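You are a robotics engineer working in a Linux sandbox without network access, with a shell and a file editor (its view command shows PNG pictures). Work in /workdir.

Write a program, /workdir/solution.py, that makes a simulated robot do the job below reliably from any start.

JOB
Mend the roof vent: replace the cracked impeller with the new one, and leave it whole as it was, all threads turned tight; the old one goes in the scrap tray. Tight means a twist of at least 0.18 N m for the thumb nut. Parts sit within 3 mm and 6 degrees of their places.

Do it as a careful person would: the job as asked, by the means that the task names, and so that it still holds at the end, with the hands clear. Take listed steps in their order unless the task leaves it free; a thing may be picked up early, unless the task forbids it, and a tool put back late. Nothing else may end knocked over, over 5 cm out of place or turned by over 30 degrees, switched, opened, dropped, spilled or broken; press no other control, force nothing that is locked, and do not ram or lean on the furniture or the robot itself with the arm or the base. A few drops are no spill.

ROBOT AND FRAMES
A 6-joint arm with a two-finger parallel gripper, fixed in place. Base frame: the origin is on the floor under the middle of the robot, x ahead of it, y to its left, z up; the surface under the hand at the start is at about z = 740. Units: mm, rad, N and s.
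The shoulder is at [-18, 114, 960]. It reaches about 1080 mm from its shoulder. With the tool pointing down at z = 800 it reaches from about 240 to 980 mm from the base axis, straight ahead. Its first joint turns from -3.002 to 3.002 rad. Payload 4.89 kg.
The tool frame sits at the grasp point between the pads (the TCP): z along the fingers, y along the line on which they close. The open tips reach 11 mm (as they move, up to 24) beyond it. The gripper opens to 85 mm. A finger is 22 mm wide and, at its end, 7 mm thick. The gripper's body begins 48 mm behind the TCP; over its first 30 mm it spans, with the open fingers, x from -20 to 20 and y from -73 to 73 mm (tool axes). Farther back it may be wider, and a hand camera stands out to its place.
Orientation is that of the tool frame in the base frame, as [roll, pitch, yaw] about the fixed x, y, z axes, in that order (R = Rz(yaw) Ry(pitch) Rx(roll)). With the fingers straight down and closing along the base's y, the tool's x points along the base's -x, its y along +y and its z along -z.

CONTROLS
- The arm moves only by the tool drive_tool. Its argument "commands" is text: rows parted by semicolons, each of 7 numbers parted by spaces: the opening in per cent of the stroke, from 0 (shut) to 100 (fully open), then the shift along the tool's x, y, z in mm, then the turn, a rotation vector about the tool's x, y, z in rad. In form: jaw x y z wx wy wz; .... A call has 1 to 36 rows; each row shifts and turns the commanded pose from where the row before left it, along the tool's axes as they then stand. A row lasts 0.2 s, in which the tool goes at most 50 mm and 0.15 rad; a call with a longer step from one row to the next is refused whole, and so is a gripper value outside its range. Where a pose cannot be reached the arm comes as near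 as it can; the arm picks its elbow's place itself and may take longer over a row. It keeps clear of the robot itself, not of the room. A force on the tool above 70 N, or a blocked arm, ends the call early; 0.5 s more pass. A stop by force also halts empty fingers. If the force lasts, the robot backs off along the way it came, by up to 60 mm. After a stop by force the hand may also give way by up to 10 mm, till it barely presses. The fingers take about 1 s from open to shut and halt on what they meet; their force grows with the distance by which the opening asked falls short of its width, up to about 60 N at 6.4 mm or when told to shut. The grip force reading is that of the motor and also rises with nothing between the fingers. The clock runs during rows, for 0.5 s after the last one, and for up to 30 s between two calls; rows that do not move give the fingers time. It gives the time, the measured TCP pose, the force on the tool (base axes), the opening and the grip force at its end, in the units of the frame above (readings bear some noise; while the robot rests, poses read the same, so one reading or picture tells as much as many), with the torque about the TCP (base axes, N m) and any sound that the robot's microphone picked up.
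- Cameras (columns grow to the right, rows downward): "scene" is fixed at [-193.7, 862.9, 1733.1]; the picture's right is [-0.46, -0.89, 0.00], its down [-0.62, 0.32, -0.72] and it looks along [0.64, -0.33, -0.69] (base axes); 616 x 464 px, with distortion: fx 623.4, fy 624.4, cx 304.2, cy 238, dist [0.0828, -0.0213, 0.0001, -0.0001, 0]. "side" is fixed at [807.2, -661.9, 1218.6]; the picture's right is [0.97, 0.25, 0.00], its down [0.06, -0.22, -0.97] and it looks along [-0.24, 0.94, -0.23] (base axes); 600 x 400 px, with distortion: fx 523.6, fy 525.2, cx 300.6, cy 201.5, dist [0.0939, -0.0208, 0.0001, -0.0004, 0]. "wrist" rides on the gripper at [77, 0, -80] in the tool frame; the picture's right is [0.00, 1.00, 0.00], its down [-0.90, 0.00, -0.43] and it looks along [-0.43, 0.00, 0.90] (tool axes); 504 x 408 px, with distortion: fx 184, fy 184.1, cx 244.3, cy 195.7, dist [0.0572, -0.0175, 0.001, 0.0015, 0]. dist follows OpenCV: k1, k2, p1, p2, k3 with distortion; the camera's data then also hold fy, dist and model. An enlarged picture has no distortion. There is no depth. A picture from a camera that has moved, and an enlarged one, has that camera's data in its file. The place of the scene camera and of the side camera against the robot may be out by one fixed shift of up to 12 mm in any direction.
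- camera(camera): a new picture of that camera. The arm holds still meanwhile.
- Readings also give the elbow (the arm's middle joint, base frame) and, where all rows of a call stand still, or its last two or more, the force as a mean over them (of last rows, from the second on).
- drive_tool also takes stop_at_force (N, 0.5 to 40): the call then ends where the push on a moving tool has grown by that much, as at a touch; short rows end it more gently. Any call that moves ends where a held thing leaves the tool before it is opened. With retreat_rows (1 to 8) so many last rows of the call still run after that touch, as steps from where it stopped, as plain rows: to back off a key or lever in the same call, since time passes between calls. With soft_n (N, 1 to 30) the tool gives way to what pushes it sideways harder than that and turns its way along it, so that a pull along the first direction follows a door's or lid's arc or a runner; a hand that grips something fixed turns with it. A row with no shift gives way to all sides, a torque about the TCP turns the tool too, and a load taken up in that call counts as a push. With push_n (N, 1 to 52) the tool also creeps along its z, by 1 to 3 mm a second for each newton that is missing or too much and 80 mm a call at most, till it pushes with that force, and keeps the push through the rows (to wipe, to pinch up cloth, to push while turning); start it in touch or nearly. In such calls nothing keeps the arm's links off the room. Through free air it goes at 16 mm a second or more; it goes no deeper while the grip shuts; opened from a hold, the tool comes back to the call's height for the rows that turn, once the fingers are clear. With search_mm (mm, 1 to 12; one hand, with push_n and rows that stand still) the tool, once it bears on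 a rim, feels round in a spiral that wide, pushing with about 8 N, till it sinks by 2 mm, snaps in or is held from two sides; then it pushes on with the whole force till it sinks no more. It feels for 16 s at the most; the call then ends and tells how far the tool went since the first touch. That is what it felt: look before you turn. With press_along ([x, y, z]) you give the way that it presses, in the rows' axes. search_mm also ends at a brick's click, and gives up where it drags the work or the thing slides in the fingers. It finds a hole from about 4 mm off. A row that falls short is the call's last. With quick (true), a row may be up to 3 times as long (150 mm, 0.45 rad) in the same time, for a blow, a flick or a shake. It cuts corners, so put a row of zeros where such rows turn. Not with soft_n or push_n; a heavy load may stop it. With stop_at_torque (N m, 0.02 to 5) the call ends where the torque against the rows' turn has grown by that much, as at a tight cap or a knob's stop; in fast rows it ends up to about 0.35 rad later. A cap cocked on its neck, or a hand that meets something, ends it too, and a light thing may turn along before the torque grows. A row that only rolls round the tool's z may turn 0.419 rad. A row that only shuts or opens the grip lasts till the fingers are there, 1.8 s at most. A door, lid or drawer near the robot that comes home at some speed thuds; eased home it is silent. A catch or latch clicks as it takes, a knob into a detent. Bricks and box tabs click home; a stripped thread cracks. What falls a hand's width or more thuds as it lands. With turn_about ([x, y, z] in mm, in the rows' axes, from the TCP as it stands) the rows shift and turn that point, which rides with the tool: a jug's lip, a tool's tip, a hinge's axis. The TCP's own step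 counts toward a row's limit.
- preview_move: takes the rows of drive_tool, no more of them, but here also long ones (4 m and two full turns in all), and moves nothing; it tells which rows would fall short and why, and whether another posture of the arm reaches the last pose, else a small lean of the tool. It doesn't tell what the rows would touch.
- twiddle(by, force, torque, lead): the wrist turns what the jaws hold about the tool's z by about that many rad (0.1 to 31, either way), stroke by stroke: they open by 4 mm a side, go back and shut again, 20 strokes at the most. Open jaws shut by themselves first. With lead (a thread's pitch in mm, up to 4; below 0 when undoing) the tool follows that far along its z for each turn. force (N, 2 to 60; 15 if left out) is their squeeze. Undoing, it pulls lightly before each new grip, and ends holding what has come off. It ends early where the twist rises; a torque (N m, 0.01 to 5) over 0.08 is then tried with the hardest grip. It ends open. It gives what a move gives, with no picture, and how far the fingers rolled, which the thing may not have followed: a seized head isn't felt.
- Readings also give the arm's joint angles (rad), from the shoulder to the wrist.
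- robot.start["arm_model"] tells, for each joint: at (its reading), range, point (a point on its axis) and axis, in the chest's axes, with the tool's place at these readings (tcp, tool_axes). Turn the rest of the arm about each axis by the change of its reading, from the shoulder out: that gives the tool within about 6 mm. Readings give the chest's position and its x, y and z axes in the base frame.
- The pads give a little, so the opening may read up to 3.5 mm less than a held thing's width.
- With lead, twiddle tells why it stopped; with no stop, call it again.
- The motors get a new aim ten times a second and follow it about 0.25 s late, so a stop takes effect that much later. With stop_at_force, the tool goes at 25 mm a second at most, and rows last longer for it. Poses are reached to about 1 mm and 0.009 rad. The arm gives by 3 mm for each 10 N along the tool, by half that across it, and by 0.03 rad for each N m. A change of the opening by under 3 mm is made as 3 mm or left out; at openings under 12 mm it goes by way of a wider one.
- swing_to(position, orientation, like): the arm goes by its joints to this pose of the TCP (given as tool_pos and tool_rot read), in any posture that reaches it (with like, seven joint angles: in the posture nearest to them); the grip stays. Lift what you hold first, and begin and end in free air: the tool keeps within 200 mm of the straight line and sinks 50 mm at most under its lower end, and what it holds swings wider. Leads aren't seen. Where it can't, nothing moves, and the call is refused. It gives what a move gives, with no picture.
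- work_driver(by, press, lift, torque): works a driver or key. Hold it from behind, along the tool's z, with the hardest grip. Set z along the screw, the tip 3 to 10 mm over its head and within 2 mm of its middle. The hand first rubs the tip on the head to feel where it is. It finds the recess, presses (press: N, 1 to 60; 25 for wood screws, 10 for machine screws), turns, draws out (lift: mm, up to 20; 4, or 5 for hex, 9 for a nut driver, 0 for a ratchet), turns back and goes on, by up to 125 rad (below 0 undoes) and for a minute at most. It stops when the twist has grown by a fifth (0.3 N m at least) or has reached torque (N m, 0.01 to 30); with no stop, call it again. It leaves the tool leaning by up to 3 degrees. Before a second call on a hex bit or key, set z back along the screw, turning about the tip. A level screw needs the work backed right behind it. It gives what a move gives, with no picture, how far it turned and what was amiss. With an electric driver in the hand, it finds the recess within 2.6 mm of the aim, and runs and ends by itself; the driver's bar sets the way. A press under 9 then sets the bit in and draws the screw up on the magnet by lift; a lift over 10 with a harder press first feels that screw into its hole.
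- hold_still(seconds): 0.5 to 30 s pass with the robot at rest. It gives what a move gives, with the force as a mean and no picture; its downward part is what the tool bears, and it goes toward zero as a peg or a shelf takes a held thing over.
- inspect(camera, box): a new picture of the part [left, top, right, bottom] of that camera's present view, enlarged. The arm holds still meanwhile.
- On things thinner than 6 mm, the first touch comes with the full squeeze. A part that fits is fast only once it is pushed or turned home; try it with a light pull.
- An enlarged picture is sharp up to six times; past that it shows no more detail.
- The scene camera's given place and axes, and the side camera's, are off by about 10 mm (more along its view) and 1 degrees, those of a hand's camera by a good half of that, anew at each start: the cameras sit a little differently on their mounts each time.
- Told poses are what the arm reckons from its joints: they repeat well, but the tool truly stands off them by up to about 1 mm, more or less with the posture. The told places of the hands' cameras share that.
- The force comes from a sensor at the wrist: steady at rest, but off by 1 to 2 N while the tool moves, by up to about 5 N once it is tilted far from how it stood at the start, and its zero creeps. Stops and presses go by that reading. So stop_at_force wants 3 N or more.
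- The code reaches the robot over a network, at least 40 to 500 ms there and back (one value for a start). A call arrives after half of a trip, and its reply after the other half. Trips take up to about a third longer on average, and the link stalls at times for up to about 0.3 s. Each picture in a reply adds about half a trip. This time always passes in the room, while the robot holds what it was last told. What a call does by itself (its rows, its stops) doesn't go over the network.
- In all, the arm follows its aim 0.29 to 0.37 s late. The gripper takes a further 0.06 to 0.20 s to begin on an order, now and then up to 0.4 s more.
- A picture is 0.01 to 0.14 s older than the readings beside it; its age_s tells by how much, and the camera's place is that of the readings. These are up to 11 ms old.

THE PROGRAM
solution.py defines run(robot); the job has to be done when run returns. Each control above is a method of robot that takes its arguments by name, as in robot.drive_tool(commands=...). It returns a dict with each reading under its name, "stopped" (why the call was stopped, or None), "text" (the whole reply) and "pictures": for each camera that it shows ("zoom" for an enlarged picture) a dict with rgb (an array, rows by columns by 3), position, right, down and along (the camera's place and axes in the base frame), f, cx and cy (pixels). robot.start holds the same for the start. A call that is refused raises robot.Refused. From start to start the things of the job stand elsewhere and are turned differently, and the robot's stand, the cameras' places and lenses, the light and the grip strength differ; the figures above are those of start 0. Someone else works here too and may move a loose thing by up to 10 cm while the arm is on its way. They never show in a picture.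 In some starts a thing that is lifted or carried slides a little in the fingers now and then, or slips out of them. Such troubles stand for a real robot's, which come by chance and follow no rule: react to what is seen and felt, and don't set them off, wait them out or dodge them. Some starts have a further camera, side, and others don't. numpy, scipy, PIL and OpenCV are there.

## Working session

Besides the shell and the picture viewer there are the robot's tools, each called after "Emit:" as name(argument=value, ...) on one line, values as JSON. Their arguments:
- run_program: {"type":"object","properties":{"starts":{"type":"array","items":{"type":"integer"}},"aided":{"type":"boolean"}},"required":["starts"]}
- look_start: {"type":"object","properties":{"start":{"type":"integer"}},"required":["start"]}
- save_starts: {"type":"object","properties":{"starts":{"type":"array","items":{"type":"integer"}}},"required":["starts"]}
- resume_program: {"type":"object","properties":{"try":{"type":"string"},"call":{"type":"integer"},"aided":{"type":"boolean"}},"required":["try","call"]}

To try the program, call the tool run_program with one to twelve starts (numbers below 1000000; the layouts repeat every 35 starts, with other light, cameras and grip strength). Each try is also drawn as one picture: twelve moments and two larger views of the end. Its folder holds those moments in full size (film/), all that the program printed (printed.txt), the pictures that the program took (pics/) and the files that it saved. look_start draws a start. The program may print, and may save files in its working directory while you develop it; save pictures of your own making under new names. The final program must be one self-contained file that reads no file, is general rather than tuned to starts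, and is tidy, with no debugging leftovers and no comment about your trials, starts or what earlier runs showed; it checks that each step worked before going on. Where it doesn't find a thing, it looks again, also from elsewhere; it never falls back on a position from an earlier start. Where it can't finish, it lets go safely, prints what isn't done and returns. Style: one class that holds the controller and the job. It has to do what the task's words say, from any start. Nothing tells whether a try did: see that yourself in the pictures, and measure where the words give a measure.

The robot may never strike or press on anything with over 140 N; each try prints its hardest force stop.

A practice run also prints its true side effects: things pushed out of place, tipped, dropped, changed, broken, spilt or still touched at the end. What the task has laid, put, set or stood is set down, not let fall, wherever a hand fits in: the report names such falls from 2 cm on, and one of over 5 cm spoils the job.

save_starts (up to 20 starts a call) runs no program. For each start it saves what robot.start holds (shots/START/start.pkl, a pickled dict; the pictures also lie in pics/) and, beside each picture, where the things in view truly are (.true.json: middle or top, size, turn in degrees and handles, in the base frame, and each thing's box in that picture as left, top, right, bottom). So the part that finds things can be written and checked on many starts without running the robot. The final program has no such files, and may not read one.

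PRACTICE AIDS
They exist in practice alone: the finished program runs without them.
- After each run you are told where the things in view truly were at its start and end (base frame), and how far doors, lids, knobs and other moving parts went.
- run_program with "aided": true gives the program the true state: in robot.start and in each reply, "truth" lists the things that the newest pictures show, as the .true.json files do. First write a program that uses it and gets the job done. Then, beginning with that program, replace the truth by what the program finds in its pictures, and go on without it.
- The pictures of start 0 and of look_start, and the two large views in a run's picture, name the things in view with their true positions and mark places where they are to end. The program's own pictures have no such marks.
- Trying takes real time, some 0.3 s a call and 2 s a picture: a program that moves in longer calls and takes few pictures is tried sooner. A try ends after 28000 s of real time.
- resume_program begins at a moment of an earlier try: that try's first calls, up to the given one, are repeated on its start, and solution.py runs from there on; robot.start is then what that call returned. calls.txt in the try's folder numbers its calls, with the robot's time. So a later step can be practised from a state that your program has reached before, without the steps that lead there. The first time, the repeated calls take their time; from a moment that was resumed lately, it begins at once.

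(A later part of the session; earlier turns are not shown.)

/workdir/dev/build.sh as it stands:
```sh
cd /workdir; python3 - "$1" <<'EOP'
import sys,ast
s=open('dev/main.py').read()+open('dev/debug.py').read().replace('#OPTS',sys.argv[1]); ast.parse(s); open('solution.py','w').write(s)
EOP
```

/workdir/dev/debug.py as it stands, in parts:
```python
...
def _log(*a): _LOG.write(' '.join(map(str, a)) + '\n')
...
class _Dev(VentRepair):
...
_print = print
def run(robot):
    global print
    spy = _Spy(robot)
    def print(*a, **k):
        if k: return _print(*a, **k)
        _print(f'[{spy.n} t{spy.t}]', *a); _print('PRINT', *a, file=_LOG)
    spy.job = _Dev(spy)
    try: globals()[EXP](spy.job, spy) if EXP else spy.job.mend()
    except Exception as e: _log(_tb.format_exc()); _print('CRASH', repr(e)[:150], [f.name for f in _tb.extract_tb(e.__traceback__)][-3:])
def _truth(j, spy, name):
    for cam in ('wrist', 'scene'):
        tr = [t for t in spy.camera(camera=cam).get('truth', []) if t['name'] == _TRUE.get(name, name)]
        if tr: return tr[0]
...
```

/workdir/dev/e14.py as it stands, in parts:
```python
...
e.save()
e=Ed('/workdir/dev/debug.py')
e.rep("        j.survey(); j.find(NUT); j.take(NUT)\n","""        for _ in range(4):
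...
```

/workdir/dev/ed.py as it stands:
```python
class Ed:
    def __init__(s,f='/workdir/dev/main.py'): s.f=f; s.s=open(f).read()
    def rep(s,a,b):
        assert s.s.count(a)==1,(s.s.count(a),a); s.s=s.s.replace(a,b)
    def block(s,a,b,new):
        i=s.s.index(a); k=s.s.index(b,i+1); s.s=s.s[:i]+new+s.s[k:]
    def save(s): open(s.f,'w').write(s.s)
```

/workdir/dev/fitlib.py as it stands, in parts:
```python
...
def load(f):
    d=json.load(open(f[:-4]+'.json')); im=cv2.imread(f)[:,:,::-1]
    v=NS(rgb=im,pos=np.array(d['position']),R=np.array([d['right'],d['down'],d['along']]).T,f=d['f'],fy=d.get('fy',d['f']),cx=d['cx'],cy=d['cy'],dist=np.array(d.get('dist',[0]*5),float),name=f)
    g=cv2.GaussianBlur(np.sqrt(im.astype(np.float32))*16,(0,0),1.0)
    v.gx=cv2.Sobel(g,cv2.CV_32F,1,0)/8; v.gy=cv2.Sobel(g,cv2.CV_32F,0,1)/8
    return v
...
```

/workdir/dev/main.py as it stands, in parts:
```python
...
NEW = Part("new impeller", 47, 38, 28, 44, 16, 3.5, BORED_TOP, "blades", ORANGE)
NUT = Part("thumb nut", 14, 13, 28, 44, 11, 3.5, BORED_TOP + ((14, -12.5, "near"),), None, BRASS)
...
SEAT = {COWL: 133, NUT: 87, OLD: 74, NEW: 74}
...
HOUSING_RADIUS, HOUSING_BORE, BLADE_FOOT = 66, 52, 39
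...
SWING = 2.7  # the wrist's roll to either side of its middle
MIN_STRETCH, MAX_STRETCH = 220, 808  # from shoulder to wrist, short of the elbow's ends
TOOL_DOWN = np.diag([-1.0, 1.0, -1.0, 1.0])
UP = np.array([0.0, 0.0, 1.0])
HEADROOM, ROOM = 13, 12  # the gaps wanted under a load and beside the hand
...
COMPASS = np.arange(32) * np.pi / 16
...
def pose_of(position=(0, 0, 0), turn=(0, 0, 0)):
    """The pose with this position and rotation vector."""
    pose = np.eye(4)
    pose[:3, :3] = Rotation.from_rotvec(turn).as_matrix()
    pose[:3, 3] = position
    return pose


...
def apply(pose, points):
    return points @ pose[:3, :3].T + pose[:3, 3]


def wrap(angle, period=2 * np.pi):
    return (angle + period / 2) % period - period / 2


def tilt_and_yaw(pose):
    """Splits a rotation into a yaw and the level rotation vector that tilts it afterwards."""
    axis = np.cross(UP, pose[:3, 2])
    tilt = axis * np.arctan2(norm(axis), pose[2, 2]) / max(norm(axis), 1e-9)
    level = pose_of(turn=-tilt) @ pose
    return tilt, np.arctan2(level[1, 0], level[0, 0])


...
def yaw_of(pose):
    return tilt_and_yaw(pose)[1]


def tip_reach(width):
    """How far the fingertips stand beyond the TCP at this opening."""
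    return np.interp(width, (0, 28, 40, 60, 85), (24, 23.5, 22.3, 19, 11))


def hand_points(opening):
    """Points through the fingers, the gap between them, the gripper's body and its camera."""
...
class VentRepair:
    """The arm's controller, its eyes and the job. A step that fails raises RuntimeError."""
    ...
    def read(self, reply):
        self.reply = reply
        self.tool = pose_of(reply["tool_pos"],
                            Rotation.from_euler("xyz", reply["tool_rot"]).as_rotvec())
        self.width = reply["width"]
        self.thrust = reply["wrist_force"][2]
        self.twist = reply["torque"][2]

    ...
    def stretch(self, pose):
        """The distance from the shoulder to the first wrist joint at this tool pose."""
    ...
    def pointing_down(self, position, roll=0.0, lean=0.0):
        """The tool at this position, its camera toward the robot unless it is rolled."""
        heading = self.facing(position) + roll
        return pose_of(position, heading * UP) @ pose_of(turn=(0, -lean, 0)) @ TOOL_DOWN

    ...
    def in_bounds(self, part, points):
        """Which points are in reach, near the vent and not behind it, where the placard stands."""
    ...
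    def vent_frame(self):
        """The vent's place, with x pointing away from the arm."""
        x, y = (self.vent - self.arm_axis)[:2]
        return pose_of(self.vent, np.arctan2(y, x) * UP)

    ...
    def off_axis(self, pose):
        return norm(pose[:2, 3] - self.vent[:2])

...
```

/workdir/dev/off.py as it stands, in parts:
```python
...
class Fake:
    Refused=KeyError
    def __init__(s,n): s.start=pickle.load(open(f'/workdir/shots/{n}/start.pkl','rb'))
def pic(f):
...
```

Emit:
run_program(starts=[219,220,221,222,223,224], aided=true)

```text
start 219: the program ran to its end; ended at 1398 s after 675 calls; force stops 0; side effects: none; picture: runs/043_start219/film.png
truly, at the start (base frame, mm): new impeller middle [538.0, 690.0, 759.0], turned 29.0 degrees; vent cowl middle [704.0, 612.0, 831.0], turned -45.0 degrees; cracked impeller middle [705.0, 611.0, 795.0], turned -45.0 degrees; scrap top [831.0, 470.0, 744.0], turned -45.0 degrees
truly, at the end (base frame, mm): new impeller middle [705.0, 612.0, 795.0], turned 27.0 degrees; thumb nut middle [453.0, 597.0, 747.0], turned -50.0 degrees; vent cowl middle [562.0, 431.0, 782.0], turned -42.0 degrees; cracked impeller middle [833.0, 467.0, 763.0], turned -57.0 degrees; scrap top [831.0, 470.0, 744.0], turned -45.0 degrees; scrap tray middle [831.0, 470.0, 755.0], turned -45.0 degrees; lock collar middle [898.0, 318.0, 748.0], turned -45.0 degrees
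[198 t365.2] DROP thumb nut 86 -> r 142 z 7 tilt 0
[248 t472.4]     True n[fingers met something]n^ 0
[266 t503.7] DROP thumb nut 70 -> None
[328 t637.3]     True U^E_ 0
[347 t672.2] DROP thumb nut 43 -> r 38 z 48 tilt 114
[673 t1392.8]     True E[arm did not get to it]E[arm did not get to it]E[arm did not get to it]E[arm did not get to it]E[arm did not get to it]E[arm did not get to it]E[arm did not get to it]E[arm did not get to it]E[arm di 0

start 220: the program ran to its end; ended at 445 s after 208 calls; force stops 0; side effects: rv nut on the floor; picture: runs/043_start220/film.png
truly, at the start (base frame, mm): new impeller middle [362.0, 549.0, 759.0], turned 41.0 degrees; vent cowl middle [598.0, 647.0, 831.0], turned -45.0 degrees; cracked impeller middle [598.0, 646.0, 795.0], turned -45.0 degrees; scrap top [725.0, 506.0, 744.0], turned -45.0 degrees; red valve middle [851.0, 300.0, 779.0], turned -45.0 degrees; lock collar middle [792.0, 354.0, 748.0], turned -45.0 degrees; yellow valve middle [890.0, 338.0, 779.0], turned -45.0 degrees
truly, at the end (base frame, mm): new impeller middle [599.0, 648.0, 795.0], turned 27.0 degrees; thumb nut middle [2341.0, -432.0, 14.0], turned -29.0 degrees; vent cowl middle [513.0, 416.0, 782.0], turned -44.0 degrees; cracked impeller middle [727.0, 502.0, 763.0], turned -58.0 degrees; scrap top [725.0, 506.0, 744.0], turned -45.0 degrees; scrap tray middle [725.0, 506.0, 755.0], turned -45.0 degrees; lock collar middle [792.0, 354.0, 748.0], turned -45.0 degrees; leaflet middle [739.0, 866.0, 873.0], turned -40.0 degrees
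[206 t440.6] DROP thumb nut 62 -> r 1658 z -726 tilt 90

start 221: the program ran to its end; ended at 434 s after 196 calls; force stops 0; side effects: none; picture: runs/043_start221/film.png
truly, at the start (base frame, mm): new impeller middle [452.0, 632.0, 759.0], turned -104.0 degrees; vent cowl middle [598.0, 506.0, 831.0], turned -45.0 degrees; cracked impeller middle [598.0, 505.0, 795.0], turned -45.0 degrees; scrap top [725.0, 364.0, 744.0], turned -45.0 degrees; lock collar middle [792.0, 212.0, 748.0], turned -45.0 degrees
truly, at the end (base frame, mm): new impeller middle [597.0, 505.0, 795.0], turned -117.0 degrees; thumb nut middle [475.0, 472.0, 754.0], turned 46.0 degrees; vent cowl middle [447.0, 333.0, 782.0], turned -45.0 degrees; cracked impeller middle [727.0, 361.0, 763.0], turned -57.0 degrees; scrap top [725.0, 364.0, 744.0], turned -45.0 degrees; scrap tray middle [725.0, 364.0, 755.0], turned -45.0 degrees; leaflet middle [844.0, 647.0, 873.0], turned -36.0 degrees; lock collar middle [792.0, 212.0, 748.0], turned -45.0 degrees; lock collar middle [839.0, 259.0, 748.0], turned -45.0 degrees; lock collar middle [885.0, 305.0, 748.0], turned -45.0 degrees; lock collar middle [932.0, 352.0, 748.0], turned -45.0 degrees; red valve middle [851.0, 158.0, 779.0], turned -45.0 degrees; yellow valve middle [890.0, 197.0, 779.0], turned -45.0 degrees; blue valve middle [928.0, 235.0, 779.0], turned -45.0 degrees; valve holder middle [912.0, 219.0, 751.0], turned -45.0 degrees
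CRASH RuntimeError('the thumb nut slipped out of the fingers') ['_drop', 'move', 'follow']

start 222: the program ran to its end; ended at 1212 s after 622 calls; force stops 0; side effects: none; picture: runs/043_start222/film.png
truly, at the start (base frame, mm): new impeller middle [500.0, 657.0, 759.0], turned 37.0 degrees; vent cowl middle [668.0, 577.0, 831.0], turned -45.0 degrees; cracked impeller middle [669.0, 576.0, 795.0], turned -45.0 degrees; scrap top [795.0, 435.0, 744.0], turned -45.0 degrees
truly, at the end (base frame, mm): new impeller middle [669.0, 577.0, 795.0], turned 26.0 degrees; thumb nut middle [380.0, 530.0, 747.0], turned 90.0 degrees; vent cowl middle [541.0, 385.0, 782.0], turned -45.0 degrees; cracked impeller middle [797.0, 431.0, 763.0], turned -57.0 degrees; scrap top [795.0, 435.0, 744.0], turned -45.0 degrees; scrap tray middle [795.0, 435.0, 755.0], turned -45.0 degrees; leaflet middle [791.0, 761.0, 873.0], turned -43.0 degrees; lock collar middle [863.0, 283.0, 748.0], turned -45.0 degrees
[196 t346.1] DROP thumb nut 88 -> r 145 z 8 tilt 0
[220 t392.7]     True n[fingers met something] 0
[238 t425.7] DROP thumb nut 109 -> None
[257 t459.2]     True  None
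[287 t516.6] DROP thumb nut 42 -> r 38 z 49 tilt 62
[620 t1206.9]     True E[arm did not get to it]E[arm did not get to it]E[arm did not get to it]E[arm did not get to it]E[arm did not get to it]E[arm did not get to it]E[arm did not get to it]E[arm did not get to it]E[arm di 0

start 223: the program ran to its end; ended at 346 s after 201 calls; force stops 0; side effects: none; picture: runs/043_start223/film.png
truly, at the start (base frame, mm): new impeller middle [406.0, 784.0, 759.0], turned 25.0 degrees; vent cowl middle [527.0, 647.0, 831.0], turned -45.0 degrees; cracked impeller middle [528.0, 646.0, 795.0], turned -45.0 degrees; scrap top [654.0, 506.0, 744.0], turned -45.0 degrees; red valve middle [781.0, 300.0, 779.0], turned -45.0 degrees; lock collar middle [721.0, 354.0, 748.0], turned -45.0 degrees
truly, at the end (base frame, mm): new impeller middle [528.0, 648.0, 795.0], turned 27.0 degrees; thumb nut middle [64.0, 215.0, 52.0], turned -117.0 degrees; vent cowl middle [283.0, 604.0, 782.0], turned -45.0 degrees; cracked impeller middle [656.0, 501.0, 763.0], turned -59.0 degrees; scrap top [654.0, 506.0, 744.0], turned -45.0 degrees; scrap tray middle [654.0, 506.0, 755.0], turned -45.0 degrees; lock collar middle [721.0, 354.0, 748.0], turned -45.0 degrees; lock collar middle [768.0, 400.0, 748.0], turned -45.0 degrees
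[199 t342.9] DROP thumb nut 101 -> r 633 z -688 tilt 180

start 224: the program ran to its end; ended at 350 s after 200 calls; force stops 0; side effects: none; picture: runs/043_start224/film.png
truly, at the start (base frame, mm): new impeller middle [543.0, 783.0, 759.0], turned -122.0 degrees; vent cowl middle [633.0, 612.0, 831.0], turned -45.0 degrees; cracked impeller middle [634.0, 611.0, 795.0], turned -45.0 degrees; scrap top [760.0, 470.0, 744.0], turned -45.0 degrees
truly, at the end (base frame, mm): new impeller middle [559.0, 875.0, 759.0], turned -123.0 degrees; thumb nut middle [478.0, 684.0, 747.0], turned -27.0 degrees; vent cowl middle [505.0, 416.0, 782.0], turned -45.0 degrees; cracked impeller middle [762.0, 467.0, 763.0], turned -54.0 degrees; scrap top [760.0, 470.0, 744.0], turned -45.0 degrees; scrap tray middle [760.0, 470.0, 755.0], turned -45.0 degrees; lock collar middle [827.0, 318.0, 748.0], turned -45.0 degrees; lock collar middle [874.0, 365.0, 748.0], turned -45.0 degrees; red valve middle [887.0, 264.0, 779.0], turned -45.0 degrees; yellow valve middle [925.0, 303.0, 779.0], turned -45.0 degrees; lock collar middle [921.0, 412.0, 748.0], turned -45.0 degrees; valve holder middle [948.0, 325.0, 751.0], turned -45.0 degrees; lock collar middle [967.0, 458.0, 748.0], turned -45.0 degrees
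CRASH LookupError('the new impeller is nowhere to be seen') ['bring', 'bring', 'find']
```

```bash
cd /workdir/runs/043_start224; awk '/==== BRING new impeller/{p=1} p' log.txt | cut -c1-220 | head -70; echo; cd ../043_start222; awk '/DROP thumb nut 42/{p=1} p' log.txt | cut -c1-220 | head -48
```

```text
==== BRING new impeller fit_impeller call 150
151 t273.7 let_go/rise/move [761.8, 468.0, 861.7] [-3.138, 0.0, -2.714] F [-0.3, 0.3, -0.8] Tz -0.01 w 45.1
152 t276.5 stand_back/travel/move [530.5, 501.4, 1019.6] [3.14, 0.002, -2.517] F [0.2, -0.3, -0.4] Tz -0.01 w 45.1
  TRAY False [756.97 471.71 739.8 ] tilt 0.0 yaw 45.8 [760.0, 470.0, 744.0]
154 t277.9 bring/find/jaws [530.5, 501.4, 1019.7] [3.14, 0.002, -2.517] F [0.1, 0.2, -0.6] Tz -0.01 w 45.1
155 t279.6 lookouts/travel/move [571.5, 546.1, 939.7] [-3.141, 0.0, -2.506] F [-0.4, -0.3, 0.4] Tz 0.0 w 45.1
  MATCH#23 157 new impeller wrist held=False guess [536.97 759.71 777.8 ] -> q 0.92 n 122 [543.77 779.75 781.42] tilt 0.2 yaw 21.3 cpu 0.4 TRUE [543.0, 783.0] 778.0 tilt 0 yaw -122.0
158 t283.0 scout/travel/move [504.7, 733.5, 940.4] [3.14, -0.003, -2.271] F [-0.4, -0.2, 0.0] Tz -0.01 w 45.1
  MATCH#24 159 new impeller wrist held=False guess [543.77 779.75 781.42] -> q 0.78 n 210 [544.08 784.57 777.3 ] tilt 0.3 yaw 21.4 cpu 1.5 TRUE [543.0, 783.0] 778.0 tilt 0 yaw -122.0
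160 t286.3 descend/travel/move [543.0, 783.1, 940.4] [3.14, 0.139, -2.27] F [-0.3, -0.1, -0.4] Tz -0.02 w 45.1
161 t291.5 scout/descend/feel [543.2, 782.8, 831.7] [3.14, 0.139, -2.27] F [-0.3, 0.2, 0.4] Tz -0.01 w 45.1
162 t292.9 examine/travel/move [543.5, 783.1, 831.2] [3.138, 0.101, -2.272] F [-0.1, 0.1, 0.1] Tz 0.0 w 45.1
  MATCH#25 163 new impeller wrist held=False guess [544.08 784.57 777.3 ] -> None cpu 1.5 TRUE [559.0, 875.0] 778.0 tilt 0 yaw -123.0
  MATCH#26 164 new impeller wrist held=False guess [744.97 459.71 777.8 ] -> None cpu 0.0 TRUE [559.0, 875.0] 778.0 tilt 0 yaw -123.0
165 t297.4 lookouts/travel/move [537.8, 700.3, 940.2] [3.137, 0.002, -2.327] F [-0.3, 0.2, -0.6] Tz 0.0 w 45.1
167 t300.4 lookouts/travel/move [728.2, 522.6, 940.3] [3.141, -0.002, -2.634] F [-0.4, 0.4, -0.1] Tz 0.0 w 45.1
  MATCH#27 169 new impeller wrist held=False guess [584.97 823.71 777.8 ] -> None cpu 1.2 TRUE [559.0, 875.0] 778.0 tilt 0 yaw -123.0
170 t308.6 lookouts/travel/move [626.0, 604.7, 940.4] [3.14, -0.005, 0.213] F [0.3, 0.0, -0.3] Tz 0.0 w 45.1
  MATCH#28 172 new impeller wrist held=False guess [560.97 847.71 777.8 ] -> q 0.81 n 218 [560.64 876.12 778.2 ] tilt 0.2 yaw 21.7 cpu 0.4 TRUE [559.0, 875.0] 778.0 tilt 0 yaw -123.0
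173 t315.3 lookouts/travel/move [372.5, 553.5, 939.7] [-3.14, -0.003, -2.292] F [0.3, 0.2, -0.4] Tz -0.01 w 45.1
  MATCH#29 175 new impeller wrist held=False guess [728.97 443.71 777.8 ] -> None cpu 0.2 TRUE [559.0, 875.0] 778.0 tilt 0 yaw -123.0
176 t319.0 lookouts/travel/move [592.1, 348.5, 939.9] [-3.141, -0.003, -2.773] F [-0.3, 0.6, 0.0] Tz -0.01 w 45.1
  MATCH#30 178 new impeller wrist held=False guess [752.97 451.71 777.8 ] -> None cpu 0.1 TRUE [559.0, 875.0] 778.0 tilt 0 yaw -123.0
  MATCH#31 180 new impeller scene held=False guess [540.97 867.71 777.8 ] -> q 0.86 n 225 [554.47 883.2  798.54] tilt 0.7 yaw 21.5 cpu 0.5 TRUE [559.0, 875.0] 778.0 tilt 0 yaw -123.0
181 t323.3 lookouts/travel/move [570.7, 545.9, 940.2] [-3.138, -0.002, -2.506] F [-0.2, -0.2, -0.2] Tz -0.01 w 45.1
  MATCH#32 183 new impeller wrist held=False guess [740.97 459.71 777.8 ] -> None cpu 0.2 TRUE [559.0, 875.0] 778.0 tilt 0 yaw -123.0
184 t326.2 lookouts/travel/move [537.3, 700.2, 940.5] [-3.14, 0.002, -2.33] F [0.2, -0.3, 0.0] Tz -0.01 w 45.1
  MATCH#33 186 new impeller wrist held=False guess [732.97 487.71 777.8 ] -> None cpu 0.2 TRUE [559.0, 875.0] 778.0 tilt 0 yaw -123.0
187 t329.7 lookouts/travel/move [728.4, 523.0, 940.5] [-3.141, 0.0, -2.635] F [-0.4, 0.6, -0.5] Tz -0.01 w 45.1
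  MATCH#34 189 new impeller wrist held=False guess [584.97 819.71 777.8 ] -> None cpu 1.5 TRUE [559.0, 875.0] 778.0 tilt 0 yaw -123.0
190 t338.2 lookouts/travel/move [625.9, 604.5, 940.0] [-3.141, -0.002, 0.213] F [0.4, -0.2, -0.1] Tz 0.0 w 45.1
  MATCH#35 192 new impeller wrist held=False guess [560.97 847.71 777.8 ] -> q 0.83 n 220 [560.66 876.18 778.3 ] tilt 0.2 yaw 21.7 cpu 0.4 TRUE [559.0, 875.0] 778.0 tilt 0 yaw -123.0
193 t345.0 lookouts/travel/move [373.4, 553.8, 939.8] [-3.138, 0.002, -2.297] F [0.2, 0.0, -0.2] Tz -0.02 w 45.1
  MATCH#36 195 new impeller wrist held=False guess [732.97 439.71 777.8 ] -> None cpu 0.2 TRUE [559.0, 875.0] 778.0 tilt 0 yaw -123.0
196 t348.8 lookouts/travel/move [592.1, 348.3, 939.8] [-3.14, 0.002, -2.77] F [-0.2, 0.5, -0.1] Tz -0.01 w 45.1
  MATCH#37 198 new impeller wrist held=False guess [748.97 447.71 777.8 ] -> None cpu 0.2 TRUE [559.0, 875.0] 778.0 tilt 0 yaw -123.0
  MATCH#38 200 new impeller scene held=False guess [540.97 867.71 777.8 ] -> q 0.86 n 225 [554.36 883.59 798.14] tilt 0.7 yaw 21.4 cpu 0.5 TRUE [559.0, 875.0] 778.0 tilt 0 yaw -123.0
Traceback (most recent call last):
  File "solution.py", line 1535, in run
    try: globals()[EXP](spy.job, spy) if EXP else spy.job.mend()
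         ~~~~~~~~~~~~~~^^^^^^^^^^^^^^
  File "solution.py", line 1567, in rescue
    j.bring(NUT, j.park, j.parked); j.bring(OLD, j.scrap, j.scrapped); j.bring(NEW, j.fit_impeller, j.secured)
                                                                       ~~~~~~~^^^^^^^^^^^^^^^^^^^^^^^^^^^^^^^^
  File "solution.py", line 1526, in bring
    _log('==== BRING', part.name, deliver.__name__, 'call', s.robot.n); return super().bring(part, deliver, *a)
                                                                               ~~~~~~~~~~~~~^^^^^^^^^^^^^^^^^^^
  File "solution.py", line 1391, in bring
    pose = self.find(part)
  File "solution.py", line 841, in find
    raise LookupError(f"the {part.name} is nowhere to be seen")
LookupError: the new impeller is nowhere to be seen


PRINT DROP thumb nut 42 -> r 38 z 49 tilt 62
==== BRING thumb nut park call 287
288 t518.0 let_go/rise/move [624.6, 535.8, 940.0] [3.14, -0.003, -2.552] F [-0.3, 0.1, 0.3] Tz -0.01 w 42.0
289 t520.0 stand_back/travel/move [559.4, 473.6, 1020.0] [3.138, 0.0, -2.578] F [-0.6, 0.2, 0.1] Tz -0.01 w 42.0
  TRAY False [791.85 436.73 739.4 ] tilt 0.0 yaw 45.8 [795.0, 435.0, 744.0]
291 t521.1 bring/find/jaws [559.4, 473.7, 1019.9] [3.138, 0.0, -2.578] F [-0.4, -0.2, 0.1] Tz 0.0 w 45.1
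292 t523.0 scout/travel/move [577.7, 546.9, 939.3] [-3.141, 0.0, -2.508] F [-0.7, -0.6, 0.6] Tz 0.0 w 45.1
  MATCH#55 293 thumb nut wrist held=False guess [626.1  582.85 826.4 ] -> None cpu 0.3 TRUE [633.0, 591.0] 808.0 tilt 62 yaw -28.0
  MATCH#56 293 thumb nut wrist held=False guess [626.1  582.85 826.4 ] -> q 0.56 n 94 [634.76 592.27 780.66] tilt 21.0 yaw 8.0 cpu 0.3 TRUE [633.0, 591.0] 808.0 tilt 62 yaw -28.0
294 t528.6 trace_nut/travel/move [644.0, 601.5, 869.3] [-3.14, 0.0, 1.782] F [-0.8, -0.2, 0.9] Tz 0.0 w 45.1
296 t533.7 trace_nut/travel/move [644.0, 601.9, 870.0] [-3.141, 0.0, -2.503] F [-1.4, -0.2, -0.1] Tz 0.0 w 45.1
298 t538.8 trace_nut/travel/move [644.1, 602.1, 869.9] [3.138, 0.0, -0.501] F [-0.7, -0.1, 0.0] Tz 0.0 w 45.1
  CYL#57 299 views 4 mid [-34.98  14.68  46.62] tilt 65 misfit 0.73 TRUE [-34.85  14.27  48.6 ] tilt 62
300 t540.5 scout/trace_nut/jaws [644.1, 602.1, 869.9] [3.14, 0.0, -0.501] F [-0.6, -0.2, 0.2] Tz 0.0 w 25.2
301 t548.5 descend/travel/move [631.9, 608.6, 868.8] [-2.801, 0.414, 2.616] F [-0.8, -0.2, -0.6] Tz 0.05 w 25.2
302 t549.4 descend/travel/move [632.0, 608.5, 868.9] [-2.801, 0.414, 2.618] F [-0.6, -0.2, -0.3] Tz 0.03 w 25.2
303 t550.8 trace_nut/descend/feel [632.1, 608.4, 858.6] [-2.801, 0.414, 2.618] F [-0.5, 0.6, 0.4] Tz 0.01 w 25.2
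  TAKE thumb nut EDGE [632.87 591.41 786.02] tilt 24.3 yaw -37.4
304 t551.8 take/grasp/move [634.5, 611.5, 857.3] [-2.775, 0.4, 2.63] F [-1.1, -0.2, 0.1] Tz 0.07 w 25.2 out of reach, approached as far as the arm can: row 1 (row 1: the arm is st
305 t553.1 grasp/move/rest [634.4, 611.4, 857.4] [-2.775, 0.4, 2.63] F [-1.2, 0.0, 0.3] Tz 0.08 w 25.2
306 t554.1 take/grasp/move [635.1, 612.1, 856.5] [-2.766, 0.396, 2.634] F [-0.8, -0.4, -0.1] Tz 0.07 w 25.2 out of reach, approached as far as the arm can: row 1 (row 1: joint 3 at it
307 t555.4 grasp/move/rest [635.1, 612.1, 856.5] [-2.766, 0.396, 2.634] F [-0.8, -0.4, -0.4] Tz 0.06 w 25.2
308 t556.4 take/grasp/move [635.1, 612.1, 856.5] [-2.766, 0.396, 2.634] F [-0.8, -0.4, -0.3] Tz 0.05 w 25.2 out of reach, approached as far as the arm can: row 1 (row 1: joint 3 at it
309 t557.7 grasp/move/rest [635.1, 612.1, 856.5] [-2.766, 0.396, 2.634] F [-0.9, -0.3, -0.1] Tz 0.07 w 25.2
PRINT Setback: the arm did not get to its goal
310 t559.1 let_go/rise/move [634.9, 612.0, 861.7] [-2.802, 0.412, 2.62] F [-0.6, 0.0, -0.2] Tz 0.02 w 25.2
311 t560.5 bring/find/jaws [634.9, 612.0, 861.7] [-2.802, 0.412, 2.62] F [-0.8, 0.0, -0.5] Tz 0.03 w 43.9
312 t564.8 scout/travel/move [584.4, 556.0, 939.7] [3.14, 0.0, -2.508] F [-0.9, -0.1, -0.3] Tz 0.0 w 43.9
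  MATCH#58 313 thumb nut wrist held=False guess [632.87 591.41 786.02] -> None cpu 0.2 TRUE [633.0, 591.0] 808.0 tilt 62 yaw -28.0
  MATCH#59 313 thumb nut wrist held=False guess [632.87 591.41 786.02] -> q 0.58 n 100 [638.95 593.56 771.18] tilt 9.9 yaw -33.5 cpu 0.2 TRUE [633.0, 591.0] 808.0 tilt 62 yaw -28.0
314 t570.4 trace_nut/travel/move [641.8, 600.9, 869.4] [-3.133, -0.002, 1.784] F [-0.6, 0.2, 0.1] Tz 0.01 w 43.9
316 t575.5 trace_nut/travel/move [641.4, 600.6, 869.0] [-3.14, -0.003, -2.498] F [-0.9, -0.2, 0.1] Tz 0.01 w 43.9
318 t580.5 trace_nut/travel/move [641.3, 600.7, 869.0] [3.138, 0.002, -0.499] F [-0.4, 0.0, 0.2] Tz 0.01 w 43.9
  CYL#60 319 views 4 mid [-34.96  14.55  46.61] tilt 64 misfit 0.73 TRUE [-34.85  14.27  48.6 ] tilt 62
320 t582.3 scout/trace_nut/jaws [641.3, 600.7, 869.0] [3.138, 0.002, -0.499] F [-0.6, 0.0, -0.2] Tz 0.01 w 25.2
321 t590.3 descend/travel/move [631.9, 607.8, 869.2] [-2.794, 0.41, 2.618] F [-0.7, -0.1, -0.3] Tz 0.04 w 25.2
322 t591.3 descend/travel/move [631.7, 607.9, 868.9] [-2.794, 0.41, 2.618] F [-0.9, 0.1, -0.3] Tz 0.04 w 25.2
323 t592.6 trace_nut/descend/feel [631.6, 607.8, 858.2] [-2.794, 0.41, 2.618] F [-1.1, 0.3, 0.2] Tz 0.06 w 25.2
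PRINT Taking the thumb nut again
  TAKE thumb nut EDGE [632.9  591.28 786.01] tilt 24.7 yaw -37.4
324 t593.7 take/grasp/move [635.0, 611.6, 856.7] [-2.77, 0.398, 2.629] F [-1.4, -0.4, -0.3] Tz 0.09 w 25.2 out of reach, approached as far as the arm can: row 1 (row 1: the arm is st
325 t595.0 grasp/move/rest [634.9, 611.5, 856.8] [-2.768, 0.4, 2.629] F [-1.6, -0.5, 0.0] Tz 0.1 w 25.2
326 t596.0 take/grasp/move [635.0, 611.5, 856.6] [-2.761, 0.394, 2.632] F [-1.0, 0.1, 0.0] Tz 0.07 w 25.2 out of reach, approached as far as the arm can: row 1 (row 1: joint 3 at it
327 t597.4 grasp/move/rest [634.9, 611.4, 856.8] [-2.761, 0.394, 2.632] F [-1.1, 0.0, -0.3] Tz 0.07 w 25.2
328 t598.3 take/grasp/move [634.9, 611.4, 856.8] [-2.761, 0.394, 2.632] F [-1.3, -0.4, -0.1] Tz 0.09 w 25.2 out of reach, approached as far as the arm can: row 1 (row 1: joint 3 at it
329 t599.7 grasp/move/rest [634.9, 611.4, 856.8] [-2.761, 0.394, 2.632] F [-1.4, -0.3, -0.3] Tz 0.1 w 25.2
PRINT Setback: the arm did not get to its goal
330 t601.0 let_go/rise/move [634.7, 611.5, 860.9] [-2.813, 0.417, 2.611] F [-0.6, -0.6, -0.2] Tz 0.05 w 25.2
```

View /workdir/runs/043_start224/film.png

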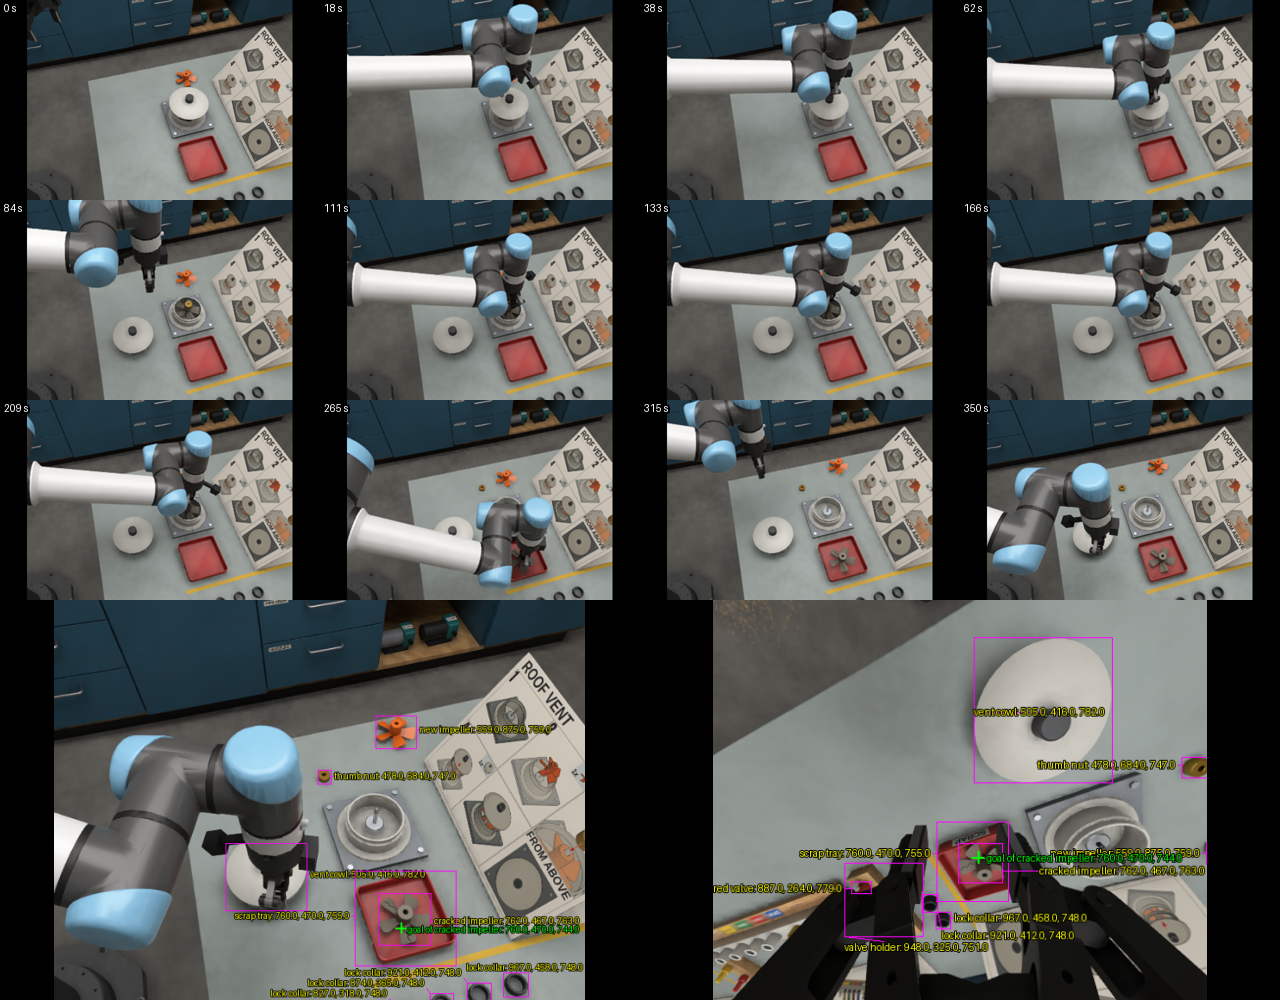

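```bash
cd /workdir/dev; cat > t14.py <<'EOP'
import pickle, glob, json, numpy as np
from main import *
np.set_printoptions(precision=1, suppress=True, linewidth=200)
fs=sorted(glob.glob('../shots/*/start.pkl'), key=lambda f:int(f.split('/')[2]))
print(len(fs))
class R: Refused=Exception
for f in fs[:40]:
    r=R(); r.start=pickle.load(open(f,'rb')); j=VentRepair(r)
    T={}
    for g in glob.glob(f.replace('start.pkl','pics/*.true.json')):
        d=json.load(open(g)); d=d if isinstance(d,list) else d.get('things',d)
        for t in d: T[t['name']]=t
    if 'vent cowl' not in T: continue
    j.vent=np.array([*T['vent cowl']['centre'][:2],740.]); V=inv(j.vent_frame())
    o=[f.split('/')[2], j.arm_axis, round(norm((j.vent-j.arm_axis)[:2]))]
    if 'new impeller' in T: c=np.array(T['new impeller']['centre']); o+=['imp',apply(V,c)[:2], round(norm((c-j.arm_axis)[:2]))]
    if 'leaflet' in T: t=T['leaflet']; o+=['leaf',apply(V,np.array(t['centre'])),t['size'],round(t['yaw']-np.degrees(yaw_of(j.vent_frame()))+90),t.get('tilt')]
    print(*o)
for lean in np.arange(0,1.01,.1):
    for R_ in range(800,1200,2):
        p=j.arm_axis*(1,1,0)+(R_,0,785)
        if j.stretch(j.pointing_down(p,0,lean))>MAX_STRETCH: print(round(lean,1),R_); break
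EOP
python3 t14.py
```

```text
35
0 [ 59.9   0.1 959.9] 788 imp [-166.6   30.4] 622
1 [ 60.1  -0.2 960.1] 749 imp [ 26.7 182.7] 797
2 [ 60.   -0.1 960.1] 888 imp [-41.8 197. ] 869
3 [ 59.9   0.  960.1] 848 imp [-39.3 159.8] 824
4 [ 60.    0.1 960. ] 888 imp [ -5.3 206.4] 907
5 [ 59.9   0.1 960.1] 791 imp [-182.3  121.7] 621
6 [ 60.   -0.1 960.1] 888 imp [-53.5 166.5] 851
7 [ 60.    0.2 960. ] 888 imp [-86.3 192.3] 825
8 [ 60.    0.1 960. ] 888 imp [-66.1 183. ] 842
9 [ 59.9   0.  959.8] 888 imp [-65.1 171. ] 840
10 [ 60.1   0.  960. ] 841 imp [-226.2  118.8] 627
11 [ 60.    0.  959.9] 739 imp [-20.  191.8] 744
12 [ 60.   -0.1 960. ] 838 imp [-66.8 173.7] 791
13 [ 59.9   0.  959.9] 798 imp [ 40.3 178.3] 857
14 [ 60.    0.1 960. ] 838 imp [ 63.3 182.6] 920
15 [ 60.    0.  959.9] 888 imp [-122.1  167.9] 784
16 [ 60.   -0.1 959.8] 842 imp [-123.2  173.2] 739
17 [ 60.    0.  960.1] 742 imp [-192.2  154.5] 571
18 [ 59.9  -0.1 959.8] 842 imp [ 66.1 178.5] 925
19 [ 59.9   0.  959.8] 742 imp [ 89.4 196.1] 854
20 [ 60.   -0.1 960.1] 842 imp [-10.5 201.9] 855
21 [ 60.1   0.  959.9] 788 imp [ 52.7 185.4] 861
22 [ 60.    0.2 960.1] 788 imp [-92.8 204.8] 725
23 [ 60.    0.1 960.1] 841 imp [-199.9   49.6] 643
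24 [ 59.9   0.  960. ] 841 imp [ -0.2 206.5] 866
25 [ 60.1  -0.1 960. ] 841 imp [ 54.5 211.5] 920
26 [ 60.   -0.1 960.1] 791 imp [-25.3 191.5] 789
27 [ 60.    0.  960.1] 888 imp [-18.3 184.5] 889
28 [ 60.    0.1 959.9] 841 imp [-23.2 127.9] 828
29 [ 59.9   0.  959.9] 738 imp [-143.4  120.7] 607
30 [ 60.2   0.1 960. ] 788 imp [-123.4  182.5] 689
31 [ 60.1   0.  960.1] 791 imp [-157.5   67.4] 638
32 [ 60.1   0.  960.1] 837 imp [-97.8 189.1] 763
33 [ 60.1   0.  959.9] 841 imp [-35.4 178.7] 826
34 [ 60.    0.  960.1] 788 imp [ 20.7 169.8] 826
0.0 916
0.1 940
0.2 964
0.3 984
0.4 1004
0.5 1022
0.6 1036
0.7 1048
0.8 1058
0.9 1062
1.0 1064
```

```bash
cd /workdir; grep -rl leaflet shots runs --include=*.json 2>/dev/null | head -5; grep -rl leaflet . --include=*.txt | head -5; ls runs/043_start224 | grep -v pkl; ls runs/043_start224/pics | head; cat shots/0/pics/000_scene.true.json | head -c 1500
```

```text
calls.txt
film
film.png
log.txt
pics
printed.txt
solution.py
000_scene.json
000_scene.png
000_side.json
000_side.png
000_wrist.json
000_wrist.png
001_scene.json
001_scene.png
002_zoom.json
002_zoom.png
{"time_s": 0.0, "things": [{"name": "new impeller", "centre": [462.0, 475.0, 759.0], "size": [89.0, 93.0, 38.0], "yaw": -95.0, "tilt": 0, "foot_top_z": [740.0, 778.0], "box": [301, 320, 348, 359]}, {"name": "vent cowl", "centre": [598.0, 576.0, 831.0], "size": [148.0, 148.0, 85.0], "yaw": -45.0, "tilt": 0, "foot_top_z": [788.0, 873.0], "box": [210, 254, 286, 321]}, {"name": "cracked impeller", "centre": [598.0, 575.0, 795.0], "size": [89.0, 93.0, 38.0], "yaw": -45.0, "tilt": 0, "foot_top_z": [776.0, 814.0], "box": [230, 305, 271, 315]}, {"name": "scrap", "top": [725.0, 435.0, 744.0], "size": [134.0, 134.0], "yaw": -45.0}, {"name": "scrap tray", "centre": [725.0, 435.0, 755.0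], "size": [140.0, 140.0, 30.0], "yaw": -45.0, "tilt": 0, "foot_top_z": [740.0, 770.0], "box": [248, 218, 324, 279]}]}
```

```bash
cd /workdir/dev; python3 - <<'EOP'
from ed import Ed
e=Ed()
e.block("""    def in_bounds(self, part, points):""","""    def vent_frame(self):""",'''    def in_bounds(self, part, points):
        """Which points are in reach, and by the part's last place or the vent but not behind it."""
        distance = norm((points - self.arm_axis)[..., :2], axis=-1)
        in_reach = (distance > 280) & (distance < 1050)
        if self.vent is None:
            return in_reach
        offsets = apply(inv(self.vent_frame()), points)
        near = norm(offsets[..., :2], axis=-1) < 356 + part.radius
        near &= offsets[..., 0] < (220 if part == NEW else 130)
        if part in self.where:
            near |= norm((points - self.where[part][:3, 3])[..., :2], axis=-1) < 125
        return in_reach & near

''')
e.block("""        tilt, yaw = tilt_and_yaw(pose)
        upright = ""","""            room = ROOM if inside""",'''        tilt, yaw = tilt_and_yaw(pose)
        tilt *= norm(tilt) > 0.07
        rise = max(self.bench + SEAT[NUT] + HEADROOM + part.height - pose[2, 3], 45)
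        hand = hand_points(shape.gape)
        rolls, leans, slights = np.linspace(-2.4, 2.4, 33), np.arange(0, 0.62, 0.05), [0]
        if not shape.rings:
            rolls = wrap(yaw - facing + np.array([0, np.pi]))
            rolls, leans, slights = rolls[abs(rolls) < SWING], np.linspace(-0.4, 0.4, 9), COMPASS[:6]

        def awkwardness(choice):
            return np.abs(choice) @ (2, 20, 0.4, 8)

        best, best_merit, inside = None, -np.inf, self.off_axis(pose) < HOUSING_BORE
        for choice in sorted(product(rolls, leans, (0, -5, 5), slights), key=awkwardness):
            if ROOM - awkwardness(choice) <= best_merit:
                break
            roll, lean, aside, slight = choice
            bite = shape.bite - 11 * abs(np.sin(lean))
            tool = (pose_of(pose[:3, 3], (1 - slight) * tilt)
                    @ pose_of(-bite / 2 * UP, (facing + roll) * UP)
                    @ pose_of((aside, shape.offset, 0), (0, -lean, 0))
                    @ pose_of((tip_reach(shape.waist) - bite / 2) * UP) @ TOOL_DOWN)
            short = max(self.stretch(pose_of(shift) @ tool)
                        for shift in (0 * UP, 45 * pose[:3, 2], rise * UP)) - MAX_STRETCH
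''')
e.rep("rolls, leans, slights = np.linspace(-2.4, 2.4, 33), np.arange(0, 0.62, 0.05), [0]\n",
      "rolls, leans = np.linspace(-2.4, 2.4, 33), np.arange(0, 0.62, 0.05)\n        shortfalls = [0]  # the share of the part's tilt that the tool does not follow\n")
e.rep("rolls, leans, slights = rolls[abs(rolls) < SWING], np.linspace(-0.4, 0.4, 9), COMPASS[:6]\n",
      "rolls, leans = rolls[abs(rolls) < SWING], np.linspace(-0.4, 0.4, 9)\n            shortfalls = np.linspace(0, 1, 5)\n")
e.rep("(0, -5, 5), slights)","(0, -5, 5), shortfalls)")
e.rep("roll, lean, aside, slight = choice","roll, lean, aside, shortfall = choice")
e.rep("(1 - slight) * tilt","(1 - shortfall) * tilt")
e.rep("            short = max(self.stretch(pose_of(shift) @ tool)\n                        for shift","            excess = max(self.stretch(pose_of(shift) @ tool)\n                         for shift")
e.rep("10 * max(short, 0)","10 * max(excess, 0)")
e.save()
EOP
awk 'length>100 {print FILENAME": "FNR": "$0}' main.py; sed -n '/def stance/,/def hover/p' main.py
python3 - <<'EOP'
s=open('/workdir/dev/debug.py').read()
s=s.replace("    except Exception as e: _log(_tb.format_exc()); _print('CRASH'","    except Exception as e: _log(_tb.format_exc()); _print('CRASH'")
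s=s.replace("def _truth(j, spy, name):","    _log('TRUTH', spy.truth.get('leaflet'), spy.job.vent)\ndef _truth(j, spy, name):")
open('/workdir/dev/debug.py','w').write(s)
EOP
sh build.sh ""
```

```text
    def stance(self, part, pose):
        """The tool pose that grips the part at this pose, in reach and clear of its neighbours."""
        shape, facing = self.shape[part], self.facing(pose[:3, 3])
        tilt, yaw = tilt_and_yaw(pose)
        tilt *= norm(tilt) > 0.07
        rise = max(self.bench + SEAT[NUT] + HEADROOM + part.height - pose[2, 3], 45)
        hand = hand_points(shape.gape)
        rolls, leans = np.linspace(-2.4, 2.4, 33), np.arange(0, 0.62, 0.05)
        shortfalls = [0]  # the share of the part's tilt that the tool does not follow
        if not shape.rings:
            rolls = wrap(yaw - facing + np.array([0, np.pi]))
            rolls, leans = rolls[abs(rolls) < SWING], np.linspace(-0.4, 0.4, 9)
            shortfalls = np.linspace(0, 1, 5)

        def awkwardness(choice):
            return np.abs(choice) @ (2, 20, 0.4, 8)

        best, best_merit, inside = None, -np.inf, self.off_axis(pose) < HOUSING_BORE
        for choice in sorted(product(rolls, leans, (0, -5, 5), shortfalls), key=awkwardness):
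            if ROOM - awkwardness(choice) <= best_merit:
                break
            roll, lean, aside, shortfall = choice
            bite = shape.bite - 11 * abs(np.sin(lean))
            tool = (pose_of(pose[:3, 3], (1 - shortfall) * tilt)
                    @ pose_of(-bite / 2 * UP, (facing + roll) * UP)
                    @ pose_of((aside, shape.offset, 0), (0, -lean, 0))
                    @ pose_of((tip_reach(shape.waist) - bite / 2) * UP) @ TOOL_DOWN)
            excess = max(self.stretch(pose_of(shift) @ tool)
                         for shift in (0 * UP, 45 * pose[:3, 2], rise * UP)) - MAX_STRETCH
            room = ROOM if inside else self.clearance(part, apply(tool, hand))
            merit = (min(room, ROOM) + 2 * min(room - 3, 0) - 10 * max(excess, 0)
                     - awkwardness(choice))
            if merit > best_merit:
                best, best_merit = tool, merit
        return best

    def hover(self, part, pose):
```

Emit:
run_program(starts=[224,211], aided=true)

```text
start 224: the program ran to its end; ended at 544 s after 287 calls; force stops 0; side effects: none; picture: runs/044_start224/film.png
truly, at the start (base frame, mm): new impeller middle [543.0, 783.0, 759.0], turned -122.0 degrees; vent cowl middle [633.0, 612.0, 831.0], turned -45.0 degrees; cracked impeller middle [634.0, 611.0, 795.0], turned -45.0 degrees; scrap top [760.0, 470.0, 744.0], turned -45.0 degrees
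truly, at the end (base frame, mm): new impeller middle [632.0, 610.0, 795.0], turned -116.0 degrees; vent cowl middle [633.0, 612.0, 831.0], turned -44.0 degrees; cracked impeller middle [762.0, 467.0, 763.0], turned -58.0 degrees; scrap top [760.0, 470.0, 744.0], turned -45.0 degrees; scrap tray middle [760.0, 470.0, 755.0], turned -45.0 degrees; lock collar middle [827.0, 318.0, 748.0], turned -45.0 degrees
[35 t66.6] Setback: the cowl slipped out of the fingers
[285 t539.4] The vent is mended.

start 211: the program ran to its end; ended at 590 s after 311 calls; force stops 0; side effects: none; picture: runs/044_start211/film.png
truly, at the start (base frame, mm): new impeller middle [357.0, 739.0, 759.0], turned -54.0 degrees; vent cowl middle [491.0, 612.0, 831.0], turned -45.0 degrees; cracked impeller middle [492.0, 611.0, 795.0], turned -45.0 degrees; scrap top [619.0, 470.0, 744.0], turned -45.0 degrees
truly, at the end (base frame, mm): new impeller middle [493.0, 611.0, 795.0], turned -45.0 degrees; vent cowl middle [491.0, 612.0, 831.0], turned -45.0 degrees; cracked impeller middle [620.0, 466.0, 763.0], turned -60.0 degrees; scrap top [619.0, 470.0, 744.0], turned -45.0 degrees; scrap tray middle [619.0, 470.0, 755.0], turned -45.0 degrees; lock collar middle [686.0, 318.0, 748.0], turned -45.0 degrees; lock collar middle [733.0, 365.0, 748.0], turned -45.0 degrees; leaflet middle [626.0, 832.0, 873.0], turned -47.0 degrees
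[193 t355.2] Setback: the thumb nut slipped out of the fingers
[201 t370.2] Taking the thumb nut again
[206 t380.1] Setback: the thumb nut slipped out of the fingers
[216 t398.0] Taking the thumb nut again
[309 t585.9] The vent is mended.
```

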